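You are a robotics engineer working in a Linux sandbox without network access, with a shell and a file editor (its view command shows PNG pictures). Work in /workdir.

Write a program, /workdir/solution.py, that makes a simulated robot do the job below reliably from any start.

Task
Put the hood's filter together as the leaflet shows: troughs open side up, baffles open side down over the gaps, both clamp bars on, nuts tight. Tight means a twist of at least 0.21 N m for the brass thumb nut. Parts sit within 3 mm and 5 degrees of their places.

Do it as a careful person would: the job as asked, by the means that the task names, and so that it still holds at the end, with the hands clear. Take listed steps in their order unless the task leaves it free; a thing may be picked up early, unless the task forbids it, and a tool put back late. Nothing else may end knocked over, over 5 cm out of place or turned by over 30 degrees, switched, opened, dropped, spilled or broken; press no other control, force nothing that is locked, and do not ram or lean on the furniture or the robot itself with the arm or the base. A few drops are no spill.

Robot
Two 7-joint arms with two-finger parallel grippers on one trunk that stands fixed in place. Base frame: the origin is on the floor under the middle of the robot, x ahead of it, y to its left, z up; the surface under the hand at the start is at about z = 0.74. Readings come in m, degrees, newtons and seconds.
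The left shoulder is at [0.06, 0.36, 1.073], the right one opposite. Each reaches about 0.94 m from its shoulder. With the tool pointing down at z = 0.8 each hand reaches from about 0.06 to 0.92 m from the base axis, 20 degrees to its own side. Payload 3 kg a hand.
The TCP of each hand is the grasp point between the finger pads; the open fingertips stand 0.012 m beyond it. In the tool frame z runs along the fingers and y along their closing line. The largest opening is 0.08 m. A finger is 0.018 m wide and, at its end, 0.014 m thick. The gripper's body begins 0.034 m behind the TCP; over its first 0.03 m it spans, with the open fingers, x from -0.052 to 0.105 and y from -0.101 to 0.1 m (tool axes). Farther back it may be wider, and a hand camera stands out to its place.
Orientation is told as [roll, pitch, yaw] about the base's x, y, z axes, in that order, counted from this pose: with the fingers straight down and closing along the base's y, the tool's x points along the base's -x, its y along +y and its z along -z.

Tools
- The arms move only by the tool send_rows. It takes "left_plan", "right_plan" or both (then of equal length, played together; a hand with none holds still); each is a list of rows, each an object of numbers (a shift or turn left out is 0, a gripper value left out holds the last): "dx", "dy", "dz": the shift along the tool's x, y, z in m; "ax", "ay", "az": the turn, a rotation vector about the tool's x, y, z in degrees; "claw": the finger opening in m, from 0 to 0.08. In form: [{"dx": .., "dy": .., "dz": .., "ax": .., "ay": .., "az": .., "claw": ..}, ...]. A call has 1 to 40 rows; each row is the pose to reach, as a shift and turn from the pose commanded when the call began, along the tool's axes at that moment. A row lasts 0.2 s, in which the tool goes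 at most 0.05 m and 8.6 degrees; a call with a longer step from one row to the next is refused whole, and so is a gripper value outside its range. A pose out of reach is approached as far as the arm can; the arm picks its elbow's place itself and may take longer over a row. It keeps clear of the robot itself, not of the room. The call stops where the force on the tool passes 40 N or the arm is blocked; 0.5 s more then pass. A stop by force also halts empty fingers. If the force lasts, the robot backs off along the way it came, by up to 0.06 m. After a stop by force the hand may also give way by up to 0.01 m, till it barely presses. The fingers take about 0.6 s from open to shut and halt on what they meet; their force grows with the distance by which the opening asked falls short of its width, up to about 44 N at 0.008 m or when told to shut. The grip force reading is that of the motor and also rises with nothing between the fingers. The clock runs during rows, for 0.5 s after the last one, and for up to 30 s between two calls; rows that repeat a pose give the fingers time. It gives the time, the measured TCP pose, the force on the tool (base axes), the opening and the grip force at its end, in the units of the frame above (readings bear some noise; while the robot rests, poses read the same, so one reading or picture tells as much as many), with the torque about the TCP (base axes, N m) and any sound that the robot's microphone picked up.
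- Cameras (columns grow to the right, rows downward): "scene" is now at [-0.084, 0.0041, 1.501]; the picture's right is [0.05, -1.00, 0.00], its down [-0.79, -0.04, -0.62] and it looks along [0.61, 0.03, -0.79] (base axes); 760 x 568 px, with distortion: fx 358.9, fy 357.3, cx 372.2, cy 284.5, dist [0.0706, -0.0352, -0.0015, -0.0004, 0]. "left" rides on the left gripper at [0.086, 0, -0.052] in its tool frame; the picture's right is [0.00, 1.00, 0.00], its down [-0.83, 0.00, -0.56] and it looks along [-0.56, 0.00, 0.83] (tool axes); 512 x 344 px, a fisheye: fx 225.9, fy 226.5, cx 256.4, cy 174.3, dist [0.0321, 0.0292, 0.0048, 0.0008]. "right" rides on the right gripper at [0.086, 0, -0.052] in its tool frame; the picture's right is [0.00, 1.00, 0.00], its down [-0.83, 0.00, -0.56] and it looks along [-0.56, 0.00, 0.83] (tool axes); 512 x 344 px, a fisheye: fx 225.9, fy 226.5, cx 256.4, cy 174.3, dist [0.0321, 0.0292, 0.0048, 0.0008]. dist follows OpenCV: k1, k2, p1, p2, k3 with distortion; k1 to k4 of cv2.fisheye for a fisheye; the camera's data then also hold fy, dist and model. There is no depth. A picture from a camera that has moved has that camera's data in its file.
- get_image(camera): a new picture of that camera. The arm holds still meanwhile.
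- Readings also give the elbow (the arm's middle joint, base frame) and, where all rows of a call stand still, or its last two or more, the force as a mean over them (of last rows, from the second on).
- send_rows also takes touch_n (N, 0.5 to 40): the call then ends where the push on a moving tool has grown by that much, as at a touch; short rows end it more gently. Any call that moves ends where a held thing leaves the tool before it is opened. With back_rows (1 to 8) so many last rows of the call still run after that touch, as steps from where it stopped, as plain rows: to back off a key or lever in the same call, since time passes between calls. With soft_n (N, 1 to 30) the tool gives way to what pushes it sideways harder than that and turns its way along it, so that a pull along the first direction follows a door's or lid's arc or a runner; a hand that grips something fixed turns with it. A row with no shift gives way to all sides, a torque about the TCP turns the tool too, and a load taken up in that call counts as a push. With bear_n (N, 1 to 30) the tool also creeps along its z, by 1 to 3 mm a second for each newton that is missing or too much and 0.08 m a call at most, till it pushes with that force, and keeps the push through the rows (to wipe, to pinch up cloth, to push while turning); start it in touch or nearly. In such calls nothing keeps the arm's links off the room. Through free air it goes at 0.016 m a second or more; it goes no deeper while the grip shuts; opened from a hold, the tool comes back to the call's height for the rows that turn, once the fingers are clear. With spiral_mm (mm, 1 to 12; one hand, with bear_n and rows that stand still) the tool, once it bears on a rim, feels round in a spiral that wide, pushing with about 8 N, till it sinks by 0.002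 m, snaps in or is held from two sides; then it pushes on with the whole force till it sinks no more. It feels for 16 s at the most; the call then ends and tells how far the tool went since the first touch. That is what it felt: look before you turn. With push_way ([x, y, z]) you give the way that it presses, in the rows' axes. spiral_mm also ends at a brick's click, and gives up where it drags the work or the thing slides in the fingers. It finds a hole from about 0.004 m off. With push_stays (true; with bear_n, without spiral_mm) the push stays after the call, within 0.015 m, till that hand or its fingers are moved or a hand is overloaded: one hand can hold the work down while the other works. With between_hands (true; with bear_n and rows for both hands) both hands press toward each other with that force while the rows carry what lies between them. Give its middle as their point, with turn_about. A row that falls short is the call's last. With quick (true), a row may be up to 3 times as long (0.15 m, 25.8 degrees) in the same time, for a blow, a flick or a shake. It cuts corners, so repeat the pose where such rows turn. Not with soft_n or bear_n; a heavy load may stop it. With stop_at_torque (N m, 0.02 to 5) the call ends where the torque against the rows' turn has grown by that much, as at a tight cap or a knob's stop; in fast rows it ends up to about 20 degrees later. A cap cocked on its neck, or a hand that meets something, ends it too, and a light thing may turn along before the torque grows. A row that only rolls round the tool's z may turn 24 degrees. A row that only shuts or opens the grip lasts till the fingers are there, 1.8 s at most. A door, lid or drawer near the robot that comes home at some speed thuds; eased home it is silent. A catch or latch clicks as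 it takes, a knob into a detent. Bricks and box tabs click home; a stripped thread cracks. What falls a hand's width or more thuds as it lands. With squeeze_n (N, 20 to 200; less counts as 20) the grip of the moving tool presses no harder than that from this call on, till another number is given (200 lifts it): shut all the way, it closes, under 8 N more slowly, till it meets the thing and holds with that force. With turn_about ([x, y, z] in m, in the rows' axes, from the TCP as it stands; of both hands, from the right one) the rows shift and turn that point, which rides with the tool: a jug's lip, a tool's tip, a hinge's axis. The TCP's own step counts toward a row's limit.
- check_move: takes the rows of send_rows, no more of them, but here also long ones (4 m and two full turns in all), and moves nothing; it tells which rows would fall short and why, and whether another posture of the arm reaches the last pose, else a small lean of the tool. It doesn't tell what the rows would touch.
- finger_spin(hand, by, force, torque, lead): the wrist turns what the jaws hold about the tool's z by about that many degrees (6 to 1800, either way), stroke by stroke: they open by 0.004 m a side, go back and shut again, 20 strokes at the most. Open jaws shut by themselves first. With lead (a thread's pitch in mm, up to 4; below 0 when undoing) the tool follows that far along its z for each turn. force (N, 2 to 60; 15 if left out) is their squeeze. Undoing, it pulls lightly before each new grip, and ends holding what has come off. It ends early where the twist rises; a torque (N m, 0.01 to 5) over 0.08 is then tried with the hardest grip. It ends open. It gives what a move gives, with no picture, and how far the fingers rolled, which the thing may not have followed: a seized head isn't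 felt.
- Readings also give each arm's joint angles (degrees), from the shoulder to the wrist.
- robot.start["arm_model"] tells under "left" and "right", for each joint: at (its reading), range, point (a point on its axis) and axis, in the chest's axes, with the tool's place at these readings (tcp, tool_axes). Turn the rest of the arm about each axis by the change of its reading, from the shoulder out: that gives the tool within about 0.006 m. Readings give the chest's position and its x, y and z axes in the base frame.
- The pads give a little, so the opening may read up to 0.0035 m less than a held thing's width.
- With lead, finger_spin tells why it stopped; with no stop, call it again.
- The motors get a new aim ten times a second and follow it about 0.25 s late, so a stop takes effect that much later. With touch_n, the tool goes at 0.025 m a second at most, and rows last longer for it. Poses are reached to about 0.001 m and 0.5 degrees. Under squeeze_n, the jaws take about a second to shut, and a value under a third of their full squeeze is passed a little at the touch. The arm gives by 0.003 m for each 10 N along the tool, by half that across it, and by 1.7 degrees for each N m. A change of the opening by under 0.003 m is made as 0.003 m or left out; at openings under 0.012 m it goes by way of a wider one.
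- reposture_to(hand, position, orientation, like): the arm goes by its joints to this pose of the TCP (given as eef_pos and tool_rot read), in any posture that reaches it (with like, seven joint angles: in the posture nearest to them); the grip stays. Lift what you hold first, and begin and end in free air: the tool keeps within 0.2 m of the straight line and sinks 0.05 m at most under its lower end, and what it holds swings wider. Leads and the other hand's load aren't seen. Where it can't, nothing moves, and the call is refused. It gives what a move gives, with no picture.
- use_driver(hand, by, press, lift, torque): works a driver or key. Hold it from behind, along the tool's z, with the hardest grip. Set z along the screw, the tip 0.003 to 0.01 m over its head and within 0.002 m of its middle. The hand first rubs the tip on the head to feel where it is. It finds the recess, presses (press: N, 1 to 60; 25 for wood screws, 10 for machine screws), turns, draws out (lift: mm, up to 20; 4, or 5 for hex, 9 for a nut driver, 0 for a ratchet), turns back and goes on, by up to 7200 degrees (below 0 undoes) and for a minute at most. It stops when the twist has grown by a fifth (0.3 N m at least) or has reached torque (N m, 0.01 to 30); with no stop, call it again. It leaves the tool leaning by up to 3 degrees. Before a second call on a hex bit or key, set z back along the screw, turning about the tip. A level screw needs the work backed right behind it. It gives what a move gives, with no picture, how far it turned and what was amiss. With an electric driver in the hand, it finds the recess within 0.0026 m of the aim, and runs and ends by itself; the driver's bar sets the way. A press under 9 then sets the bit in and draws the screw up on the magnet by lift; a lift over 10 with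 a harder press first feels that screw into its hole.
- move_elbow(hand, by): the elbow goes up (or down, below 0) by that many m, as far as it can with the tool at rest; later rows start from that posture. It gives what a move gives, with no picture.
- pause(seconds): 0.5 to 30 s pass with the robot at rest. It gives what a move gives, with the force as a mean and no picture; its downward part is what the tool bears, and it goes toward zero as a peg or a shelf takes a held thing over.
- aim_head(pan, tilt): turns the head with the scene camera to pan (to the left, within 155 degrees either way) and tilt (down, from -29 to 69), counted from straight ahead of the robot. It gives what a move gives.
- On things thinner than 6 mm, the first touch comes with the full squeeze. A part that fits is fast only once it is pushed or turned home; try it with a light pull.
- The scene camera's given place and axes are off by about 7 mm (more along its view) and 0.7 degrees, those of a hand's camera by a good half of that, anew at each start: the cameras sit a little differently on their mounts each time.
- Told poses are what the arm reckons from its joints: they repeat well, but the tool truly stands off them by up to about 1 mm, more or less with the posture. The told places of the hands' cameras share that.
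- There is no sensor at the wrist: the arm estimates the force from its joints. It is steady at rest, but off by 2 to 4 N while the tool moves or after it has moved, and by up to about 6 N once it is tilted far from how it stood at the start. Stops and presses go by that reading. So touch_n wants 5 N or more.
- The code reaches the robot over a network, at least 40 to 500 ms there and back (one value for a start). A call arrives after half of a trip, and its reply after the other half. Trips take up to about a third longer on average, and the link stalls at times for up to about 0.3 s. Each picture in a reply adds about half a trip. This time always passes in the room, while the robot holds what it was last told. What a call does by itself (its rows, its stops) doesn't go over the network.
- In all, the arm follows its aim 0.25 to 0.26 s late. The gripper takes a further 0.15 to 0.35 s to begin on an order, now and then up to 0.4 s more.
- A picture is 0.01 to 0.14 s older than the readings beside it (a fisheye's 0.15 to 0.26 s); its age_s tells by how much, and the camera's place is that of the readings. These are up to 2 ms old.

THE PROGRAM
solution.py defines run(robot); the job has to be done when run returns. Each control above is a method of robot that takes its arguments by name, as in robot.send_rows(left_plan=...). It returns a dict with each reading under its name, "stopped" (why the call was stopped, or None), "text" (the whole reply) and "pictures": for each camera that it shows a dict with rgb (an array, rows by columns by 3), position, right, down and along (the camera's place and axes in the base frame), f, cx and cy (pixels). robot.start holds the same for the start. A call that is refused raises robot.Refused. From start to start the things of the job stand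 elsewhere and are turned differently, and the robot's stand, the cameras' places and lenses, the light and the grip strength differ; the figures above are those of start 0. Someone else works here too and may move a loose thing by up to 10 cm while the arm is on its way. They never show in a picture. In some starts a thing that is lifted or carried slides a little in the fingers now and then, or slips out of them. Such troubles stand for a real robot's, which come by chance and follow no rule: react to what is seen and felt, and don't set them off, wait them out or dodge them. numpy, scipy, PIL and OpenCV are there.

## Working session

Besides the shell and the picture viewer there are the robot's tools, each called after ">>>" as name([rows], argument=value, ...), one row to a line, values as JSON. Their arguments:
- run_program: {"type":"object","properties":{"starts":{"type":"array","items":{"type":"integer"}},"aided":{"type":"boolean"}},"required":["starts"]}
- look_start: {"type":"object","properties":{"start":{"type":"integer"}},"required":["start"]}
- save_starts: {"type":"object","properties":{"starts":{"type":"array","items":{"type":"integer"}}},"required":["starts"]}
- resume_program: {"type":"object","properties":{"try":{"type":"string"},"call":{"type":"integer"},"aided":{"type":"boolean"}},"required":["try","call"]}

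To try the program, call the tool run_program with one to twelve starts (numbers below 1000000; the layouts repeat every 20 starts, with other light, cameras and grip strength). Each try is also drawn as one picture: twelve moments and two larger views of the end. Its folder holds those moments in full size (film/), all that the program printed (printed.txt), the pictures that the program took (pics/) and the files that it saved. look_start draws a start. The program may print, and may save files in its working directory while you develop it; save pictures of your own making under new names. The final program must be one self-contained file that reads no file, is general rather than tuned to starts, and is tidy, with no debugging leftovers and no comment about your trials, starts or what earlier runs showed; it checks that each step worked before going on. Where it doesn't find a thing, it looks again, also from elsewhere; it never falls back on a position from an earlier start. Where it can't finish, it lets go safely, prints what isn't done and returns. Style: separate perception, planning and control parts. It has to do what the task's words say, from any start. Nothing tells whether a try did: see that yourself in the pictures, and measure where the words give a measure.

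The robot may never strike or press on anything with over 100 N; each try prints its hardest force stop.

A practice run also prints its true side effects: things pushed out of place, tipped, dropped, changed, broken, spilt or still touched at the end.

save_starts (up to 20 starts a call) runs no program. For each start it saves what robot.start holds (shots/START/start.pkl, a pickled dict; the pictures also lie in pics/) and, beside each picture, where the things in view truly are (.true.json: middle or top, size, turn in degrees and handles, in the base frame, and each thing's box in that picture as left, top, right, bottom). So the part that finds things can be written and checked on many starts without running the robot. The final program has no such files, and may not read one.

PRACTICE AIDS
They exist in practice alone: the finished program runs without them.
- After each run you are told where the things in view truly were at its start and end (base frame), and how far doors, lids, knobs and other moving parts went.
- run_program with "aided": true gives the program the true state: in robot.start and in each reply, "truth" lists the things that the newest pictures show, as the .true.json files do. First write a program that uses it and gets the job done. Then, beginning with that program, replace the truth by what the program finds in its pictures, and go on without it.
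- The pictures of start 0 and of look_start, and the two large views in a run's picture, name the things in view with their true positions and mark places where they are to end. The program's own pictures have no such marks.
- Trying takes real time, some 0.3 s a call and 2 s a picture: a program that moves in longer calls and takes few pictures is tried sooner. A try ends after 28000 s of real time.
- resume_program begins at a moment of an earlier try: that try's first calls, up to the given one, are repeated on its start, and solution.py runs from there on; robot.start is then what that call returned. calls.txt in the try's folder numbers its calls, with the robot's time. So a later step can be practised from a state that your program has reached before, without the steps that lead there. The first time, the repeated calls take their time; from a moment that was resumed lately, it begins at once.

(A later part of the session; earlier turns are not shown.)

```bash
cd /workdir; cat src/d_kin.py src/d_plan.py
```

```text
# ======================================================================================
# Planning: postures and paths
# ======================================================================================

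ROW_SHIFT, ROW_TURN = 0.045, 8.0            # longest step from one row to the next
YAW_MIDDLE = {"left": -70.0, "right": 70.0}  # middle of each wrist's range of yaw
LOWEST_ELBOW = 1.12
GOOD_MARGIN, SAFE_MARGIN, LEAST_MARGIN = 8.0, 6.5, 2.5      # degrees to the joints' limits
FOLDED, MOST_FOLDED = np.radians([162, 171])    # an elbow bent further than the first cannot be swung
MOST_LEGS = 4

# A stretch of a path: the postures to swing through first, the poses to follow, the poses left over.
Leg = namedtuple("Leg", "swing way rest margin posture")


def split_yaw(side, R):
    """A tool orientation as a yaw within the wrist's range and the lean that remains."""
    upright = Pose(R=R @ TOOL_DOWN)
    yaw = YAW_MIDDLE[side] + wrap(upright.yaw - YAW_MIDDLE[side])
    return yaw, turn_vector(about("z", -yaw) @ upright.R)


def interpolate(side, start, goals, shift=ROW_SHIFT, degrees=ROW_TURN):
    """Poses along straight lines through the goals, turning the way the wrist allows."""
    poses = []
    for goal in goals:
        (yaw0, lean0), (yaw1, lean1) = split_yaw(side, start.R), split_yaw(side, goal.R)
        swing = math.hypot(yaw1 - yaw0, math.degrees(np.linalg.norm(lean1 - lean0)))
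        count = max(1, math.ceil(max(np.linalg.norm(goal.p - start.p) / shift, swing / degrees)))
        for k in np.arange(1, count + 1) / count:
            R = about("z", yaw0 + k * (yaw1 - yaw0)) @ turn(lean0 + k * (lean1 - lean0))
            poses.append(Pose(start.p + k * (goal.p - start.p), R @ TOOL_DOWN))
        start = goal
    return poses


def stops(family, here, there):
    """The postures in which to halt on a swing, close enough together for the tool to stay in place."""
    return list(family[np.linspace(here, there, math.ceil(abs(there - here) / 6) + 1)[1:].round().astype(int)])


class Kinematics:
    """The joints of one arm. All methods take a stack of postures, in radians."""

    def __init__(self, start, side):
        model, chest = start["arm_model"][side], np.array(start["chest axes"]).T
        origin = np.array(start["chest position"])
        self.side = side
        self.zero = np.radians(model["at"])
        self.limits = np.radians(model["range"])
        self.limits[3, 1] = MOST_FOLDED
        self.points = np.array(model["point"]) @ chest.T + origin
        self.axes = unit(np.array(model["axis"]) @ chest.T)
        self.tool = Pose(chest @ model["tcp"] + origin, chest @ np.array(model["tool_axes"]).T)
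        self.cross = np.array([np.cross(np.eye(3), axis) for axis in self.axes])

    def forward(self, q):
        """Tool positions, tool axes, Jacobians and elbow positions."""
        R, t = np.tile(np.eye(3), (len(q), 1, 1)), np.zeros((len(q), 3))
        points, axes = [], []
        for point, axis, K, angle in zip(self.points, self.axes, self.cross, (q - self.zero).T):
            points.append(R @ point + t)
            axes.append(R @ axis)
            angle = angle[:, None, None]
            R = R @ (np.eye(3) + np.sin(angle) * K + (1 - np.cos(angle)) * (K @ K))
            t = points[-1] - R @ point
        p, points, axes = R @ self.tool.p + t, np.stack(points, 1), np.stack(axes, 1)
        jacobian = np.concatenate([np.cross(axes, p[:, None] - points), axes], 2)
        return p, R @ self.tool.R, jacobian.transpose(0, 2, 1), points[:, 3]

    def follow(self, q, pose, rounds=2):
        """The least joint motion that brings the tool to a nearby pose, and its margin."""
        for _ in range(rounds):
            p, R, J, elbow = self.forward(q)
            spin = 0.5 * np.cross(R.transpose(0, 2, 1), pose.R.T).sum(1)
            error = np.concatenate([pose.p - p, spin], 1)
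            JT = J.transpose(0, 2, 1)
            step = (JT @ np.linalg.solve(J @ JT + 2e-5 * np.eye(6), error[..., None]))[..., 0]
            q = q + step / np.maximum(1, np.abs(step).max(1, keepdims=True) / 0.4)
        return q, np.where(np.linalg.norm(error[:, :3], axis=1) > 0.004, -30.0, self.margin(q, elbow))

    def margin(self, q, elbow):
        """Degrees left to the nearest joint limit, a stretched arm or an elbow in the way."""
        joints = np.degrees(np.minimum(q - self.limits[:, 0], self.limits[:, 1] - q).min(1))
        stretch = (np.degrees(q[:, 3]) - 30.0) / 2
        outward = elbow[:, 1] * np.sign(self.points[0, 1])
        return np.min([joints, stretch, 200 * (elbow[:, 2] - LOWEST_ELBOW), 200 * (outward - 0.02)], axis=0)

    def track(self, q, poses):
        """The postures while the tool runs through the poses, and their smallest margins so far."""
        steps = [(q, np.full(len(q), 90.0))]
        for pose in poses:
            steps.append(self.follow(steps[-1][0], pose))
        postures, margins = map(np.array, zip(*steps))
        return postures, np.minimum.accumulate(margins)

    def swivels(self, q, stride=0.16, count=22):
        """Postures with the same tool pose as q, in order; also the index of q among them."""
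        p, R, J, elbow = self.forward(q[None])
        pose, way = Pose(p[0], R[0]), np.linalg.svd(J[0])[2][-1]
        least = min(1.0, self.margin(q[None], elbow)[0])
        ends, ways = np.array([q, q]), np.array([way, -way])
        sides, alive = ([], []), np.array([True, True])
        for _ in range(count):
            ends, margins = self.follow(ends + stride * ways, pose)
            alive &= (margins > least) & (ends[:, 3] < FOLDED)
            if not alive.any():
                break
            for k in np.flatnonzero(alive):
                sides[k].append(ends[k])
            null = np.linalg.svd(self.forward(ends)[2])[2][:, -1]
            ways = null * np.sign((null * ways).sum(1, keepdims=True))
        return np.array(sides[1][::-1] + [q] + sides[0]), len(sides[1])

    def outward(self, pose):
        """The level direction from the shoulder to a pose."""
        return unit((pose.p - self.points[0]) * (1, 1, 0))

    def retreat(self, q, start, poses):
        """A leg that unfolds the arm, after which it can go on to the poses."""
        way = interpolate(self.side, start, [start.shifted(0.1 * self.outward(start))])
        postures, margins = self.track(q[None], way)
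        rest = interpolate(self.side, way[-1], poses[min(3, len(poses) - 1):])
        return Leg([], way, rest, margins[-1, 0], postures[-1, 0])

    def leg(self, q, start, poses, then, may_split, stuck=False):
        """The next leg of a path: a swing of the elbow, then as many poses as that allows.

        The poses in then follow without another swing."""
        family, here, folded = q[None], 0, q[3] > FOLDED
        if stuck and folded and may_split:
            return self.retreat(q, start, poses)
        postures, margins = self.track(family, poses + then)
        if margins[-1, 0] < GOOD_MARGIN and not folded:
            family, here = self.swivels(q)
            postures, margins = self.track(family, poses + then)
        effort = 0.12 * np.abs(np.arange(len(family)) - here)
        best, count, rest = np.argmax(np.minimum(margins[-1], GOOD_MARGIN + 4) - effort), len(poses), []
        enough = np.clip(margins[1].max() - 1, LEAST_MARGIN, SAFE_MARGIN)
        if may_split and margins[-1, best] < enough:
            can_swing = (margins > enough) & (postures[..., 3] < FOLDED - 0.03)
            reach = (can_swing[:count + 1].T * np.arange(count + 1)).max(1)
            if reach.max() > 1:
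                best = np.argmax((reach > 1) * (reach + 9 - effort))
                count, rest = reach[best], poses[reach[best] - 1:]
            elif folded and margins[-1, best] < LEAST_MARGIN:
                return self.retreat(q, start, poses)
        return Leg(stops(family, here, best), poses[:count], rest,
                   margins[count if rest else -1, best], postures[count, best])

    def route(self, q, start, goals, then):
        """The smallest margin on the way through the goals and then on, and the posture at the goals' end."""
        poses, then = interpolate(self.side, start, goals), interpolate(self.side, goals[-1], then)
        margin, legs = 90.0, 0
        while poses:
            legs += 1
            leg = self.leg(q, start, poses, then, legs < MOST_LEGS)
            margin, q, start, poses = min(margin, leg.margin), leg.posture, leg.way[-1], leg.rest
        return margin, q


# ======================================================================================
# Planning: grasps and the way round the leaflet
# ======================================================================================

# The openings are for taking a part, letting it go and feeling its top; rise is the TCP's height over
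# its middle.
Grip = namedtuple("Grip", "opening release feel rise")
GRIPS = {TROUGH: Grip(0.050, 0.047, 0.028, 0.0075), BAFFLE: Grip(0.050, 0.046, 0.018, 0.0075),
         BAR: Grip(0.036, 0.034, 0.013, 0.009), NUT: Grip(0.040, 0.038, None, 0.0085)}
FINGER_TIP = 0.012                          # beyond the TCP
SHALLOWEST = 0.0065                         # how far a grasp may be drawn back
HOVER = 0.06                                # height from which a hand looks and travels
LEAN_RANGE = (-18.0, 38.0)                  # how far a hand may pitch just above the table
ROOM_AT_LEAFLET, LONGEST_DRAW = 0.068, 0.034    # from the far stud to the leaflet's foot


def box_points(x, y, z):
    axes = [np.linspace(low, high, math.ceil((high - low) / 30) + 1) for low, high in (x, y, z)]
    return np.stack(np.meshgrid(*axes), -1).reshape(-1, 3) * MM


HAND_POINTS = np.concatenate([box_points((-9, 9), (-40, 40), (-34, 12)),
                              box_points((-20, 20), (-100, 100), (-100, -34)),
                              box_points((-53, 105), (-20, 20), (-90, -38)),
                              box_points((-60, 60), (-60, 60), (-260, -100))])


def leaflet_gap(leaflet, tool, points=HAND_POINTS):
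    """How far points that ride with the tool stay from the leaflet and its prop."""
    if leaflet is None:
        return 1.0
    x, y, z = (leaflet.inv() @ tool).apply(points).T
    face = (LEAFLET_LEAN * z - x) / math.hypot(1, LEAFLET_LEAN)
    return np.max([face, np.abs(y) - LEAFLET_HALF_WIDTH, z - LEAFLET_HEIGHT, x - 0.2], axis=0).min()


def way_round(side, start, goal, leaflet, points=HAND_POINTS):
    """Goals that lead to goal: straight, or else past the front of the leaflet."""
    goals = [goal]
    enough = min(0.02, *(leaflet_gap(leaflet, end, points) - 0.002 for end in (start, goal)))
    for front in (0.08, 0.13, 0.18):
        if min(leaflet_gap(leaflet, pose, points) for pose in interpolate(side, start, goals, 0.02)) > enough:
            break
        goals = [end.shifted(-leaflet.R[:, 0] * max(0.0, leaflet.inv().apply(end.p)[0] + front))
                 for end in (start, goal)] + [goal]
    return goals


def draw_needed(world):
    """How far the frame has to come forward for a hand to fit over its far stud."""
    if world.leaflet is None:
        return 0.0
    x, y, _ = world.leaflet.inv().apply((world.frame @ FAR_NUT.seat).p)
    return min(ROOM_AT_LEAFLET + x, LONGEST_DRAW) if abs(y) < LEAFLET_HALF_WIDTH + 0.1 else 0.0


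def finger_tips(tool, shape):
    """Points on the ground that the finger tips cover while they shut on a part."""
    reach = np.linspace(shape.width / 2 + 0.003, GRIPS[shape].opening / 2 + 0.014, 6)
    return tool.apply([(x, side * y, FINGER_TIP) for x in np.linspace(-0.009, 0.009, 5)
                       for side in (-1, 1) for y in reach])


class Grasp:
    """A way to take a part: the tool's pose, and the part's pose in the tool's axes."""

    def __init__(self, world, part, tool, body, cost, lean=None):
        tips = finger_tips(tool, part.shape)
        above_table, above_all = (max(0.0, np.max(level + 0.0015 - tips[:, 2]))
                                  for level in (TABLE, world.level_under(tips, part)))
        self.tool = tool.backed(above_all if above_all < SHALLOWEST else above_table)
        self.part, self.hold, self.hover = part, self.tool.inv() @ body, self.tool.backed(HOVER)
        self.cost = cost + 2000 * min(above_all, SHALLOWEST) + 20 * (above_all >= SHALLOWEST)
        self.lean = lean                    # the pitch at which to set it down first, if it has to be


def long_grasps(world, arm, part):
    """Across the middle of a channel or bar, or somewhat along it. A channel's near end has to be in view."""
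    lead = max(0.0, part.shape.length / 2 - arm.mount.p[0]) * (part.shape in CHANNELS)
    for flip in (0, 180):
        body = part.pose @ Pose.flat(0, 0, 0, flip)
        for extra in (0.0, 0.018, 0.036, 0.054):
            tool = body @ Pose((-lead - extra, 0, GRIPS[part.shape].rise), TOOL_DOWN)
            yield Grasp(world, part, tool, body, 250 * extra)


def nut_grasps(world, arm, part):
    """Across the rim. A nut that is tipped, or needs a leaning hand, is laid flat first."""
    tipped = part.pose.tilt > 20
    axis = part.pose.R[:, 2] if tipped else UP
    facing = math.degrees(math.atan2(-axis[1], -axis[0]))
    middle = part.pose.p + 0.002 * axis + 0.004 * tipped * unit(axis * (1, 1, 0))
    for yaw in (facing, facing + 180) if tipped else range(0, 360, 30):
        for pitch in (0, -14, 14, 24, 34) if tipped else (0, 22, 34):
            tool = tool_pose(middle, yaw, pitch).backed(GRIPS[NUT].rise - 0.002)
            side = tool.R[:, 1]
            body = Pose(part.pose.p, np.array([np.cross(side, axis), side, axis]).T)
            tilt = part.pose.tilt * tipped * (1 if yaw == facing else -1)
            lean = float(np.clip(pitch + tilt, *LEAN_RANGE)) if tipped or pitch else None
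            cost = 0.0 if lean is None else 20 + 0.1 * abs(pitch) + max(0, abs(pitch + tilt - lean) - 52)
            yield Grasp(world, part, tool, body, cost, lean)


def failure_cost(world, arm, tool):
    """Grasps that are like ones which have failed cost the more, the more alike they are."""
    cost = 0.0
    for side, failed in world.failures:
        distance = np.linalg.norm(tool.p - failed.p)
        cost += 3 * (distance < 0.06)
        if side == arm.side and distance < 0.012 and angle_between(tool.R[:, 2], failed.R[:, 2]) < 8:
            cost += 8 + 8 * (angle_between(tool.R[:, 0], failed.R[:, 0]) < 10)
    return cost


def grasp_cost(world, arm, grasp, shape):
    """What speaks against a grasp, apart from the arm's reach."""
    part, tool = grasp.part, grasp.tool
    yaw, now = split_yaw(arm.side, tool.R)[0], split_yaw(arm.side, arm.pose.R)[0]
    to_other_shoulder = np.linalg.norm((tool.p - arm.kinematics.points[0] * (1, -1, 1))[:2])
    return (grasp.cost + failure_cost(world, arm, tool) - 100 * world.on_frame(part.pose)
            + 40 * (1 - part.score) + 40 * (part.shape is not shape)
            + 2500 * np.clip(0.01 - leaflet_gap(world.leaflet, tool), 0, 0.03)
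            + 60 * max(0.0, arm.sign * (world.frame.p[1] - tool.p[1])) + 300 * max(0.0, 0.32 - to_other_shoulder)
            + 10 * np.linalg.norm(part.pose.p - world.frame.p)
            + 0.03 * abs(yaw - 0.7 * YAW_MIDDLE[arm.side]) + 0.02 * abs(yaw - now))


def seat_tools(side, seat, hold):
    """The tool poses that put a held part in its seat, either way round; the handier one first."""
    tools = [seat @ Pose.flat(0, 0, 0, flip) @ hold.inv() for flip in (0, 180)]
    return sorted(tools, key=lambda tool: abs(split_yaw(side, tool.R)[0] - 0.3 * YAW_MIDDLE[side]))


def lookout(frame, place, tool, height):
    """A pose near a seat from which the camera sees the frame's walls past the held part.

    A channel's near end then stands out over the wall, where it shows against something other than steel."""
    shape, (x, y, _) = place.shape, place.seat.p
    back, inward = {TROUGH: (0.038, 0), BAFFLE: (0.026, 0), BAR: (0.05, 0.035), NUT: (0.05, 0.012)}[shape]
    if shape in CHANNELS:
        near_end = tool.inv().apply(frame.apply(place.seat.p))[0] + shape.length / 2
        back += 1.3 * max(0.0, TROUGH.length / 2 - near_end)
    return tool.raised(height).shifted(back * tool.R[:, 0] - frame.R @ (inward * np.sign(x), y / 3, 0))


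def destinations(world, side, grasp, place):
    """Where the tool may take a grasped part: to its place, or to a free spot on a board."""
    if grasp.lean is None:
        return seat_tools(side, world.frame @ place.seat, grasp.hold)[:1 if place.shape in CHANNELS else 2]
    spot = find_free_spot(world.overview, np.array([max(grasp.tool.p[0], 0.47), 0.9 * grasp.tool.p[1]]))
    yaws = split_yaw(side, grasp.tool.R)[0], 0.0, YAW_MIDDLE[side]
    return [tool_pose(spot + 0.017 * UP, yaw, grasp.lean) for yaw in yaws]


Plan = namedtuple("Plan", "arm grasp destination cost")


def plan_pick(world, arms, parts, place, first_cost=lambda arm: 0.0):
    """The cheapest way to grasp one of the parts and take it to its destination, or None."""
    options = [(grasp_cost(world, arm, grasp, place.shape) + first_cost(arm), arm, grasp)
               for arm in arms for part in parts
               for grasp in (nut_grasps if part.shape is NUT else long_grasps)(world, arm, part)]
    best = None
    for cost, arm, grasp in sorted(options, key=lambda option: option[0]):
        if best and best.cost < cost + 1:
            break
        way = way_round(arm.side, arm.pose, grasp.hover, world.leaflet)
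        margin, q = arm.kinematics.route(arm.joints, arm.pose, way, [grasp.tool])
        for tool in destinations(world, arm.side, grasp, place) if margin > 0 else ():
            way = way_round(arm.side, grasp.hover, tool.raised(HOVER), world.leaflet)
            onward = arm.kinematics.route(q, grasp.hover, way, [tool])[0]
            total = cost + 10 * max(0.0, SAFE_MARGIN - min(margin, onward))
            if best is None or total < best.cost:
                best = Plan(arm, grasp, tool, total)
            if onward > min(margin, SAFE_MARGIN):
                break
    return best
```

```bash
cd /workdir; cat src/e_arm.py src/f_job.py | head -c 29000
```

```text
# ======================================================================================
# Control: one arm
# ======================================================================================

ROW_KEYS = ("dx", "dy", "dz", "ax", "ay", "az")
MOST_ROWS = 40
CREEP = 0.0025                              # a row's length where the hand is to touch something


class Arm:
    """One arm with its gripper and its camera."""

    def __init__(self, robot, side):
        self.robot, self.side = robot, side
        self.sign = 1 if side == "left" else -1
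        self.kinematics = Kinematics(robot.start, side)
        self.home = tool_pose((0.42, 0.56 * self.sign, 0.98))
        self.read(robot.start)
        self.home_posture = self.kinematics.route(self.joints, self.pose, [self.home], [])[1]
        self.mount = self.pose.inv() @ told_camera(robot.start["pictures"][side])

    def read(self, reply):
        def get(key):
            return reply[f"{self.side}_{key}"]
        turned = Rotation.from_euler("xyz", get("tool_rot"), degrees=True).as_matrix()
        self.pose = Pose(get("eef_pos"), turned @ TOOL_DOWN)
        self.joints = np.radians(get("joint angles"))
        self.width = get("width")
        self.stopped = reply.get("stopped")
        self.reply = reply

    def send(self, rows, **options):
        self.read(self.robot.send_rows(**{f"{self.side}_plan": rows}, **options))

    def rows(self, poses, claw=None):
        rows = []
        for pose in poses:
            step = self.pose.step_to(pose)
            rows.append(dict(zip(ROW_KEYS, map(float, np.r_[step[:3], np.degrees(step[3:])]))))
            if claw is not None:
                rows[-1]["claw"] = float(claw)
        return rows

    def move(self, *goals, claw=None, stride=ROW_SHIFT, **options):
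        """Straight through the goals. False if something stopped it or it fell short."""
        for _ in range(8):
            poses = interpolate(self.side, self.pose, goals, stride)
            turns = np.array([np.linalg.norm(self.pose.step_to(pose)[3:]) for pose in poses])
            count = int(min([MOST_ROWS, len(poses), *np.flatnonzero(turns > 2.9)]))
            self.send(self.rows(poses[:count], claw), **options)
            if self.stopped or not self.near(poses[count - 1], 0.008, 3.0):
                return False
            if count == len(poses):
                return True
            goals = poses[count:]
        return False

    def feel_to(self, goal, slack, push):
        """Creeps till a touch. One that comes more than slack before the goal has to bear a second push."""
        self.move(goal, stride=CREEP, touch_n=push)
        if self.stopped and np.linalg.norm(goal.p - self.pose.p) > slack:
            self.move(goal, stride=CREEP, touch_n=push + 2)

    def near(self, pose, distance, degrees):
        step = self.pose.step_to(pose)
        return (np.linalg.norm(step[:3]) < distance
                and np.linalg.norm(step[3:]) < math.radians(degrees))

    def swing(self, postures):
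        """Swings the elbow through the postures while the tool stays where it is."""
        pose = self.pose
        angles = Rotation.from_matrix(pose.R @ TOOL_DOWN).as_euler("xyz", degrees=True)
        for q in postures:
            try:
                self.read(self.robot.reposture_to(hand=self.side, position=pose.p.tolist(),
                                                  orientation=angles.tolist(), like=np.degrees(q).tolist()))
            except self.robot.Refused:
                return

    def relax(self):
        """At home, swings the elbow back to its usual place."""
        if np.abs(self.joints - self.home_posture).max() > math.radians(20):
            family, here = self.kinematics.swivels(self.joints)
            nearest = np.abs(family - self.home_posture).max(1).argmin()
            self.swing(stops(family, here, nearest)[:-1] + [self.home_posture])

    def travel(self, goals, then=(), claw=None):
        """Through the goals in free air, arriving in a posture from which the poses in then can follow."""
        poses, then = interpolate(self.side, self.pose, goals), interpolate(self.side, goals[-1], then)
        stuck = False
        for k in range(MOST_LEGS + 2):
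            leg = self.kinematics.leg(self.joints, self.pose, poses, then, k < MOST_LEGS + 1, stuck)
            self.swing(leg.swing)
            stuck, poses = not self.move(*leg.way, claw=claw), leg.rest
            if self.stopped:
                return False
            if stuck:                       # the arm fell short: go on from there, in another posture
                steps = np.array([self.pose.step_to(pose) for pose in leg.way])
                reached = np.linalg.norm(steps / spread_of(45, 45, 45, 8, 8, 8), axis=1).argmin()
                poses = interpolate(self.side, self.pose, leg.way[reached:] + leg.rest)
            if not poses:
                return True
        return False

    def grip(self, opening):
        self.send([{"claw": float(opening)}])

    def rest(self):
        self.read(self.robot.pause(seconds=0.5))

    def holds(self, shape):
        return -0.005 < self.width - shape.width < 0.003

    def look(self):
        self.rest()
        data = self.robot.get_image(camera=self.side)["pictures"][self.side]
        return Picture(data, self.pose @ self.mount, self.pose, self.width)


# ======================================================================================
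# Control: the job
# ======================================================================================

LOW_HOVER = 0.025                           # height of the last look before a part goes in
SEAT_TOLERANCE = 0.0027
TORQUE = 0.35                               # N m, with a margin over the 0.21 that counts as tight
THREAD_PITCH = 1.0                          # mm
MOST_TROUBLES = 12                          # for one place


class Trouble(Exception):
    """A step did not work. The job goes on from what can be seen."""


class Job:
    def __init__(self, robot):
        self.robot, self.world = robot, World()
        self.arms = [Arm(robot, "left"), Arm(robot, "right")]
        self.arm = None                     # the arm at work; the other one is parked
        self.held = self.hold = None        # the part in its hand, and its pose in the tool's axes
        self.origin = None                  # where on the table that part lay
        self.ready, self.draws = False, 0

    # ---- moving about ----

    def use(self, arm):
        if self.arm is not arm:
            self.park()
        self.arm = arm

    def park(self):
        if self.arm:
            self.rise()
            if not self.go(self.arm.home):
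                raise Trouble(f"the {self.arm.side} arm does not get out of the way")
            self.arm.relax()
        self.arm = None

    def rise(self):
        if self.arm.pose.p[2] < TABLE + 0.078:
            self.arm.move(self.arm.pose.at_height(TABLE + 0.09))

    def go(self, goal, then=(), claw=None):
        """Travels to a pose in free air. False if the arm did not get there."""
        arm, points = self.arm, HAND_POINTS
        if self.held:
            half = np.array([self.held.shape.length, self.held.shape.width, self.held.shape.height]) / MM / 2
            points = np.concatenate([points, self.hold.apply(box_points(*zip(-half, half)))])
        arrived = arm.travel(way_round(arm.side, arm.pose, goal, self.world.leaflet, points), then, claw)
        self.check_grip()
        return arrived

    def check_grip(self):
        if self.held and self.arm.stopped:
            self.arm.rest()
        if self.held and not self.arm.holds(self.held.shape):
            raise Trouble(f"the {self.held.shape.name} slipped out of the fingers")

    def look(self):
        picture = self.arm.look()
        self.check_grip()
        if self.held:
            picture.load = [(self.held.shape, picture.tool @ self.hold)]
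        return picture

    # ---- looking around ----

    def scene_pictures(self):
        """Pictures of the table from the head, turned a little further for each new one."""
        self.park()
        for pan, tilt in ((0, 52), (20, 56), (-20, 56)):
            self.robot.aim_head(pan=pan, tilt=tilt)
            data = self.robot.get_image(camera="scene")["pictures"]["scene"]
            yield Picture(data, told_camera(data).shifted(self.world.scene_shift))

    def hand_pictures(self):
        """Pictures of each side of the table from a hand."""
        for arm in self.arms:
            self.use(arm)
            for x, y in ((0.42, 0.32), (0.56, 0.36), (0.45, 0.05)):
                self.go(tool_pose((x, y * arm.sign, 0.97), 0, 15), claw=0.08)
                yield self.look()

    def prepare(self):
        """Finds the frame and the leaflet, and learns how the hands' cameras sit."""
        world = self.world
        for arm in self.arms:
            self.use(arm)
        for picture in chain(self.scene_pictures(), self.hand_pictures()):
            world.frame = find_frame(picture)
            if world.frame:
                world.leaflet = find_leaflet(picture, world.frame)
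                break
        else:
            raise Trouble("the frame is not in sight")
        for arm in reversed(self.arms):
            self.use(arm)
            self.calibrate(arm)
        self.ready = True

    def calibrate(self, arm):
        world, sightings = self.world, []
        for yaw in (0, -90 * arm.sign, -180 * arm.sign):
            view = tool_pose(world.frame.apply([-0.01, 0, 0.14]), world.frame.yaw + yaw)
            self.go(view.shifted(0.035 * view.R[:, 0]), claw=0.08)
            picture = self.look()
            guess = find_frame(picture, world.frame) or world.frame
            found = fit([picture], FRAME, guess, spread_of(6, 6, 6, 0.6, 0.6, 2))
            if found.support < SURE[FRAME]:
                raise Trouble("the frame is not where it was seen")
            world.frame = Pose.flat(*found.pose.p[:2], TABLE, found.pose.yaw)
            sightings.append((picture, found))
        mount, frame, worst = calibrate(sightings, arm.mount, world.frame)
        if worst > 6:
            raise Trouble("the frame moved between the looks at it")
        arm.mount, world.frame = mount, frame
        world.front_view = sightings[0][0]
        world.front_view.camera = world.front_view.tool @ mount

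    def survey(self, shape):
        """Looks over the table, from more and more places, till a part of the shape shows."""
        world = self.world
        earlier, world.loose = world.loose, []
        for k, picture in enumerate(chain(self.scene_pictures(), self.hand_pictures())):
            if k == 0:
                world.take_overview(picture)
            world.survey(picture, shape, earlier)
            if world.candidates(shape):
                return

    def see_frame(self, pictures):
        """Adds a picture to the list and finds the frame in it, from higher up if need be."""
        pictures.append(self.look())
        if self.world.track_frame(pictures):
            return
        for height in (0.13, 0.2):
            self.rise()
            self.go(tool_pose(self.world.frame.apply([-0.04, 0, height]), self.world.frame.yaw))
            pictures[:] = [self.look()]
            if self.world.track_frame(pictures):
                return
        raise Trouble("the frame is not in sight")

    # ---- picking ----

    def pick(self, place):
        """Takes a part for the place and lifts it; gives the plan that it followed."""
        world = self.world
        felt = [part for part in world.loose if part.felt]
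        if not felt:
            self.survey(place.shape)
        plan = plan_pick(world, self.arms, felt or world.candidates(place.shape), place,
                         lambda arm: 10.0 * (arm is not self.arm))
        if plan is None:
            world.loose = []
            raise Trouble(f"no {place.shape.name} is in sight and in reach")
        self.use(plan.arm)
        if felt:
            self.go(plan.grasp.hover, [plan.grasp.tool], GRIPS[place.shape].opening)
        else:
            plan = self.approach(plan, place)
        self.take(plan.grasp)
        return plan

    def approach(self, plan, place):
        """Looks at the part from aside and from above, till the hand stands over its grasp."""
        world, arm, part = self.world, self.arm, plan.grasp.part
        hover, pictures, misses = plan.grasp.hover, [], 0
        view = hover @ Pose((0, math.copysign(0.035, hover.R[:, 1] @ arm.kinematics.outward(hover)), -0.035))
        for _ in range(6):
            self.go(view, [plan.grasp.tool], GRIPS[part.shape].opening)
            pictures = pictures[-1:] + [self.look()]
            if not world.examine(part, pictures):
                misses += 1
                if misses > 1:
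                    break
                view, pictures = plan.grasp.hover @ Pose((0.05, 0, -0.11)), []
                continue
            if part.shape is not place.shape:
                raise Trouble(f"what looked like a {place.shape.name} is a {part.shape.name}")
            if part.shape is NUT and sits_squarely(part.pose, world.frame @ place.seat):
                world.seated.append(place)
                raise Trouble("the nut is on its stud after all")
            plan = plan_pick(world, self.arms, [part], place, lambda other: 30.0 * (other is not arm))
            if plan is None or plan.arm is not arm:
                raise Trouble(f"the {part.shape.name} is not in good reach of the {arm.side} hand")
            view = plan.grasp.hover
            if len(pictures) == 2 and arm.near(view, 0.015, 15):
                self.go(view, [plan.grasp.tool])
                return plan
        world.loose.remove(part)
        if misses > 1:
            world.blanks.append(part)
        else:
            world.failures.append((arm.side, plan.grasp.tool))
        raise Trouble(f"the hand does not get over the {part.shape.name}")

    def take(self, grasp):
        world, arm, part = self.world, self.arm, grasp.part
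        felt, part.felt = part.felt, False
        world.failures.append((arm.side, grasp.tool))
        if arm.move(grasp.tool.backed(0.028), claw=GRIPS[part.shape].opening):
            arm.feel_to(grasp.tool, 0.004, 8)
        if not arm.near(grasp.tool, 0.005, 3):
            if arm.stopped and part.shape is not NUT and not world.on_frame(part.pose):
                self.free(grasp)
            raise Trouble(f"the fingers do not get down beside the {part.shape.name}")
        arm.grip(0.0)
        hold = arm.holds(part.shape) and arm.pose.inv() @ grasp.tool @ grasp.hold
        if hold and not felt:
            hold = locate_held(arm.look(), part.shape, hold, world.assembly(), fresh=True)
        if not hold:
            arm.grip(GRIPS[part.shape].opening)
            raise Trouble(f"the fingers did not shut on the {part.shape.name} as planned")
        world.failures.pop()
        world.loose.remove(part)
        self.held, self.hold = part, hold
        if not world.on_frame(part.pose):
            self.origin = arm.pose @ hold
        arm.move(arm.pose.raised(0.012), arm.pose.raised(HOVER))
        self.check_grip()

    def free(self, grasp):
        """Draws a part away from a neighbour that leaves a finger no room, with the finger tips on its top."""
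        arm, part = self.arm, grasp.part
        right, left = self.world.gaps_beside(part)
        if min(right, left) < 0.022 and abs(left - right) > 0.008:
            middle = Pose(part.pose.p, grasp.tool.R).backed(FINGER_TIP)
            arm.move(grasp.tool.backed(0.035), middle.backed(0.03))
            arm.grip(0.0)
            arm.feel_to(middle.backed(-0.009), 0.02, 6)
            arm.move(arm.pose.shifted((left - right) / 2 * part.pose.R[:, 1]), stride=CREEP, bear_n=8)
            self.world.failures.pop()
            part.picture = None

    # ---- placing ----

    def let_go(self, opening):
        """Opens the fingers and draws back; gives the pose in which the part was left."""
        pose = self.arm.pose @ self.hold
        self.held = None
        self.arm.grip(opening)
        self.arm.move(self.arm.pose.backed(0.02), self.arm.pose.backed(0.02).raised(HOVER - 0.02))
        return pose

    def set_down(self, tool):
        """Lays the held part on the table."""
        self.go(tool.raised(HOVER), [tool])
        self.arm.move(tool.raised(0.02))
        self.arm.feel_to(tool.raised(-0.016), 0.024, 6)
        self.let_go(GRIPS[self.held.shape].opening)

    def aim(self, place, tool, pictures, hold_shows=True):
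        """Looks at the held part and its place together; gives the tool pose that seats it."""
        self.see_frame(pictures)
        if hold_shows:
            things = [(BACKDROP, self.world.frame)] if place.shape in CHANNELS else self.world.assembly()
            hold = locate_held(pictures[-1], place.shape, self.hold, things)
            if hold is None:
                raise Trouble(f"the {place.shape.name} does not show in the fingers as it should")
            self.hold = hold
        tools = seat_tools(self.arm.side, self.world.frame @ place.seat, self.hold)
        tool = max(tools, key=lambda each: each.R[:, 0] @ tool.R[:, 0])
        if angle_between(tool.R[:, 2], -UP) > 14:
            raise Trouble(f"the {place.shape.name} has turned in the fingers")
        return tool

    def line_up(self, place, tool):
        """Brings the held part just over its place; gives the tool pose that seats it."""
        arm = self.arm
        for attempt in range(4):
            self.rise()
            self.go(lookout(self.world.frame, place, tool, HOVER), [tool.raised(HOVER), tool])
            pictures, planned = [], tool
            tool = self.aim(place, tool, pictures)
            change = np.linalg.norm(tool.p - planned.p)
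            if change < 0.015:
                arm.move(tool.raised(HOVER - 0.012), tool.raised(LOW_HOVER))
                if attempt < 2 or change > 0.004:
                    tool = self.aim(place, tool, pictures, hold_shows=place.shape not in CHANNELS)
                if arm.near(tool.raised(LOW_HOVER), 0.004, 2.5):
                    return tool
        raise Trouble(f"the {place.shape.name} does not stay over its place")

    def lower(self, place, tool):
        """Feels the held part down, round about if it catches; gives how far above its seat the hand ends."""
        arm = self.arm
        arm.move(tool.raised(LOW_HOVER - 0.003))
        arm.feel_to(tool.raised(-0.005), 0.0085, 6)
        self.check_grip()
        if arm.pose.p[2] - tool.p[2] > 0.0035 or place.shape is NUT:
            arm.send([{"dz": 0.0}] * 2, bear_n=8, spiral_mm=4)
            self.check_grip()
        return arm.pose.p[2] - tool.p[2]

    def insert(self, place, tool):
        """Sets the held part into its place. A hand that ends a little high may hold a part that has slid."""
        for allowed in (0.0035, 0.0105, 0.0105):
            tool = self.line_up(place, tool)
            if self.lower(place, tool) < allowed:
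                return
        raise Trouble(f"the {place.name} does not go into its place")

    def feel_top(self, place, pose):
        """Whether the middle of a part that was left at this pose is as high as it should be; also its pose."""
        arm, seat = self.arm, pose.at_height(TABLE + place.seat.p[2])
        tool = tool_pose(seat.raised(place.shape.height / 2 + FINGER_TIP).p, split_yaw(arm.side, arm.pose.R)[0])
        arm.grip(GRIPS[place.shape].feel)
        arm.move(tool.raised(0.022))
        arm.feel_to(tool.raised(-0.012), 0.0145, 6)
        excess = arm.pose.p[2] - tool.p[2]
        self.rise()
        return abs(excess) < SEAT_TOLERANCE, Pose.flat(*seat.raised(excess).p, pose.yaw)

    def fill(self, place):
        plan = self.pick(place)
        if plan.grasp.lean is not None:
            return self.set_down(plan.destination)
        self.insert(place, plan.destination)
        pose = self.let_go(GRIPS[place.shape].release)
        if place.shape is not NUT:          # a nut is looked at before it is turned
            right, pose = self.feel_top(place, pose)
            if not right:
                self.world.loose.append(Part(place.shape, pose, felt=True))
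                raise Trouble(f"the {place.name} does not sit right")
        self.world.seated.append(place)

    # ---- making room and tightening ----

    def stand_over(self, place, drop=0.0):
        """Looks at a seated part from near by; gives the tool pose that grasps it, and the picture."""
        arm, grip = self.arm, GRIPS[place.shape]

        def grasp():
            seat = (self.world.frame @ place.seat).raised(grip.rise - drop)
            tool = seat_tools(arm.side, seat, Pose(R=TOOL_DOWN))[0]
            return tool_pose(tool.p, split_yaw(arm.side, tool.R)[0])

        for _ in range(4):
            planned, pictures = grasp(), []
            self.go(lookout(self.world.frame, place, planned, 0.04), [planned], grip.opening)
            self.see_frame(pictures)
            if np.linalg.norm(grasp().p - planned.p) < 0.015:
                self.go(grasp().raised(0.035), [grasp()])
                self.see_frame(pictures)
                if arm.near(grasp().raised(0.035), 0.005, 3):
                    return grasp(), pictures
        raise Trouble(f"the hand does not get over the {place.name}")

    def reach_down(self, tool):
        self.arm.move(tool.raised(0.025))
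        self.arm.feel_to(tool, 0.003, 8)
        if not self.arm.near(tool, 0.003, 3):
            raise Trouble("the fingers met something on the way down")

    def make_room(self):
        """Draws the frame away from the leaflet, by its near bar."""
        self.use(self.arm or self.arms[0])
        self.reach_down(self.stand_over(NEAR_BAR)[0])
        arm, shift = self.arm, -draw_needed(self.world) * self.world.leaflet.R[:, 0]
        arm.grip(0.0)
        if arm.holds(BAR):
            arm.move(arm.pose.shifted(shift), touch_n=25)
            self.world.frame = self.world.frame.shifted(shift)
        arm.grip(GRIPS[BAR].release)
        self.rise()
        self.see_frame([])

    def spin(self, turns, force):
        """Turns the nut between the fingers; gives the turns made and whether it has come tight."""
        arm = self.arm
        arm.read(self.robot.finger_spin(hand=arm.side, by=360 * turns, force=force, torque=TORQUE, lead=THREAD_PITCH))
        return arm.reply.get("fingers rolled", 0) / 360, "torque asked" in (arm.stopped or "")

    def tighten(self, place):
        """Runs a nut down its stud in a few goes, looking at it before each."""
        self.use(self.arm or self.arms[0])
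        drop, tight = 0.0, False
        for turns, force in ((1, 20), (3, 40), (3, 40), (2, 40), (2, 60), (2, 60), (0, 0)):
            tool, pictures = self.stand_over(place, drop)
            right, pose = self.world.find_nut_on(place, pictures, drop)
            if not right:
                self.world.seated.remove(place)
                raise Trouble(f"the {place.name} is not on its stud")
            drop = float(np.clip(TABLE + place.seat.p[2] - pose.p[2], 0, NUT_RUN))
            if tight and drop > NUT_RUN - 0.002:
                return self.world.tight.append(place)
            if turns:
                self.reach_down(Pose(pose.p, tool.R).raised(GRIPS[NUT].rise))
                made, tight = self.spin(turns, force)
                drop = min(drop + made * THREAD_PITCH * MM, NUT_RUN)
                self.arm.grip(GRIPS[NUT].release)
                self.rise()
        raise Trouble(f"the {place.name} does not come tight")

    # ---- the whole job ----

    def recover(self):
        """Frees the hand after a step that did not work."""
        if self.held and self.arm.holds(self.held.shape):
            self.rise()
            with suppress(Trouble):
                self.set_down(self.origin @ self.hold.inv())
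        self.held = None
        if self.arm:
            self.rise()

    def insist(self, step, done):
        """Repeats a step till it is done. False if it keeps going wrong."""
        for _ in range(MOST_TROUBLES):
            if done():
                break
            try:
                step()
            except (Trouble, self.robot.Refused) as trouble:
                print(f"Trying again: {trouble}.")
                self.recover()
        return done()

    def advance(self, place):
        """The next step towards having the place done."""
        world = self.world
        if place in world.seated:
            return self.tighten(place)
        if place in (FAR_BAR, FAR_NUT) and draw_needed(world) > 0.008 and self.draws < 2:
            self.draws += 1
            self.make_room()
        self.fill(place)

    def finished(self, place):
        return place in (self.world.tight if place.shape is NUT else self.world.seated)

    def run(self):
        if self.insist(self.prepare, lambda: self.ready):
            for place in PLACES:
                if not self.insist(lambda: self.advance(place), lambda: self.finished(place)):
                    break
        self.insist(self.park, lambda: self.arm is None)
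        missing = [place.name for place in PLACES if not self.finished(place)]
        print("Not done: " + ", ".join(missing) + "." if missing else "The filter is assembled.")


def run(robot):
    Job(robot).run()
```

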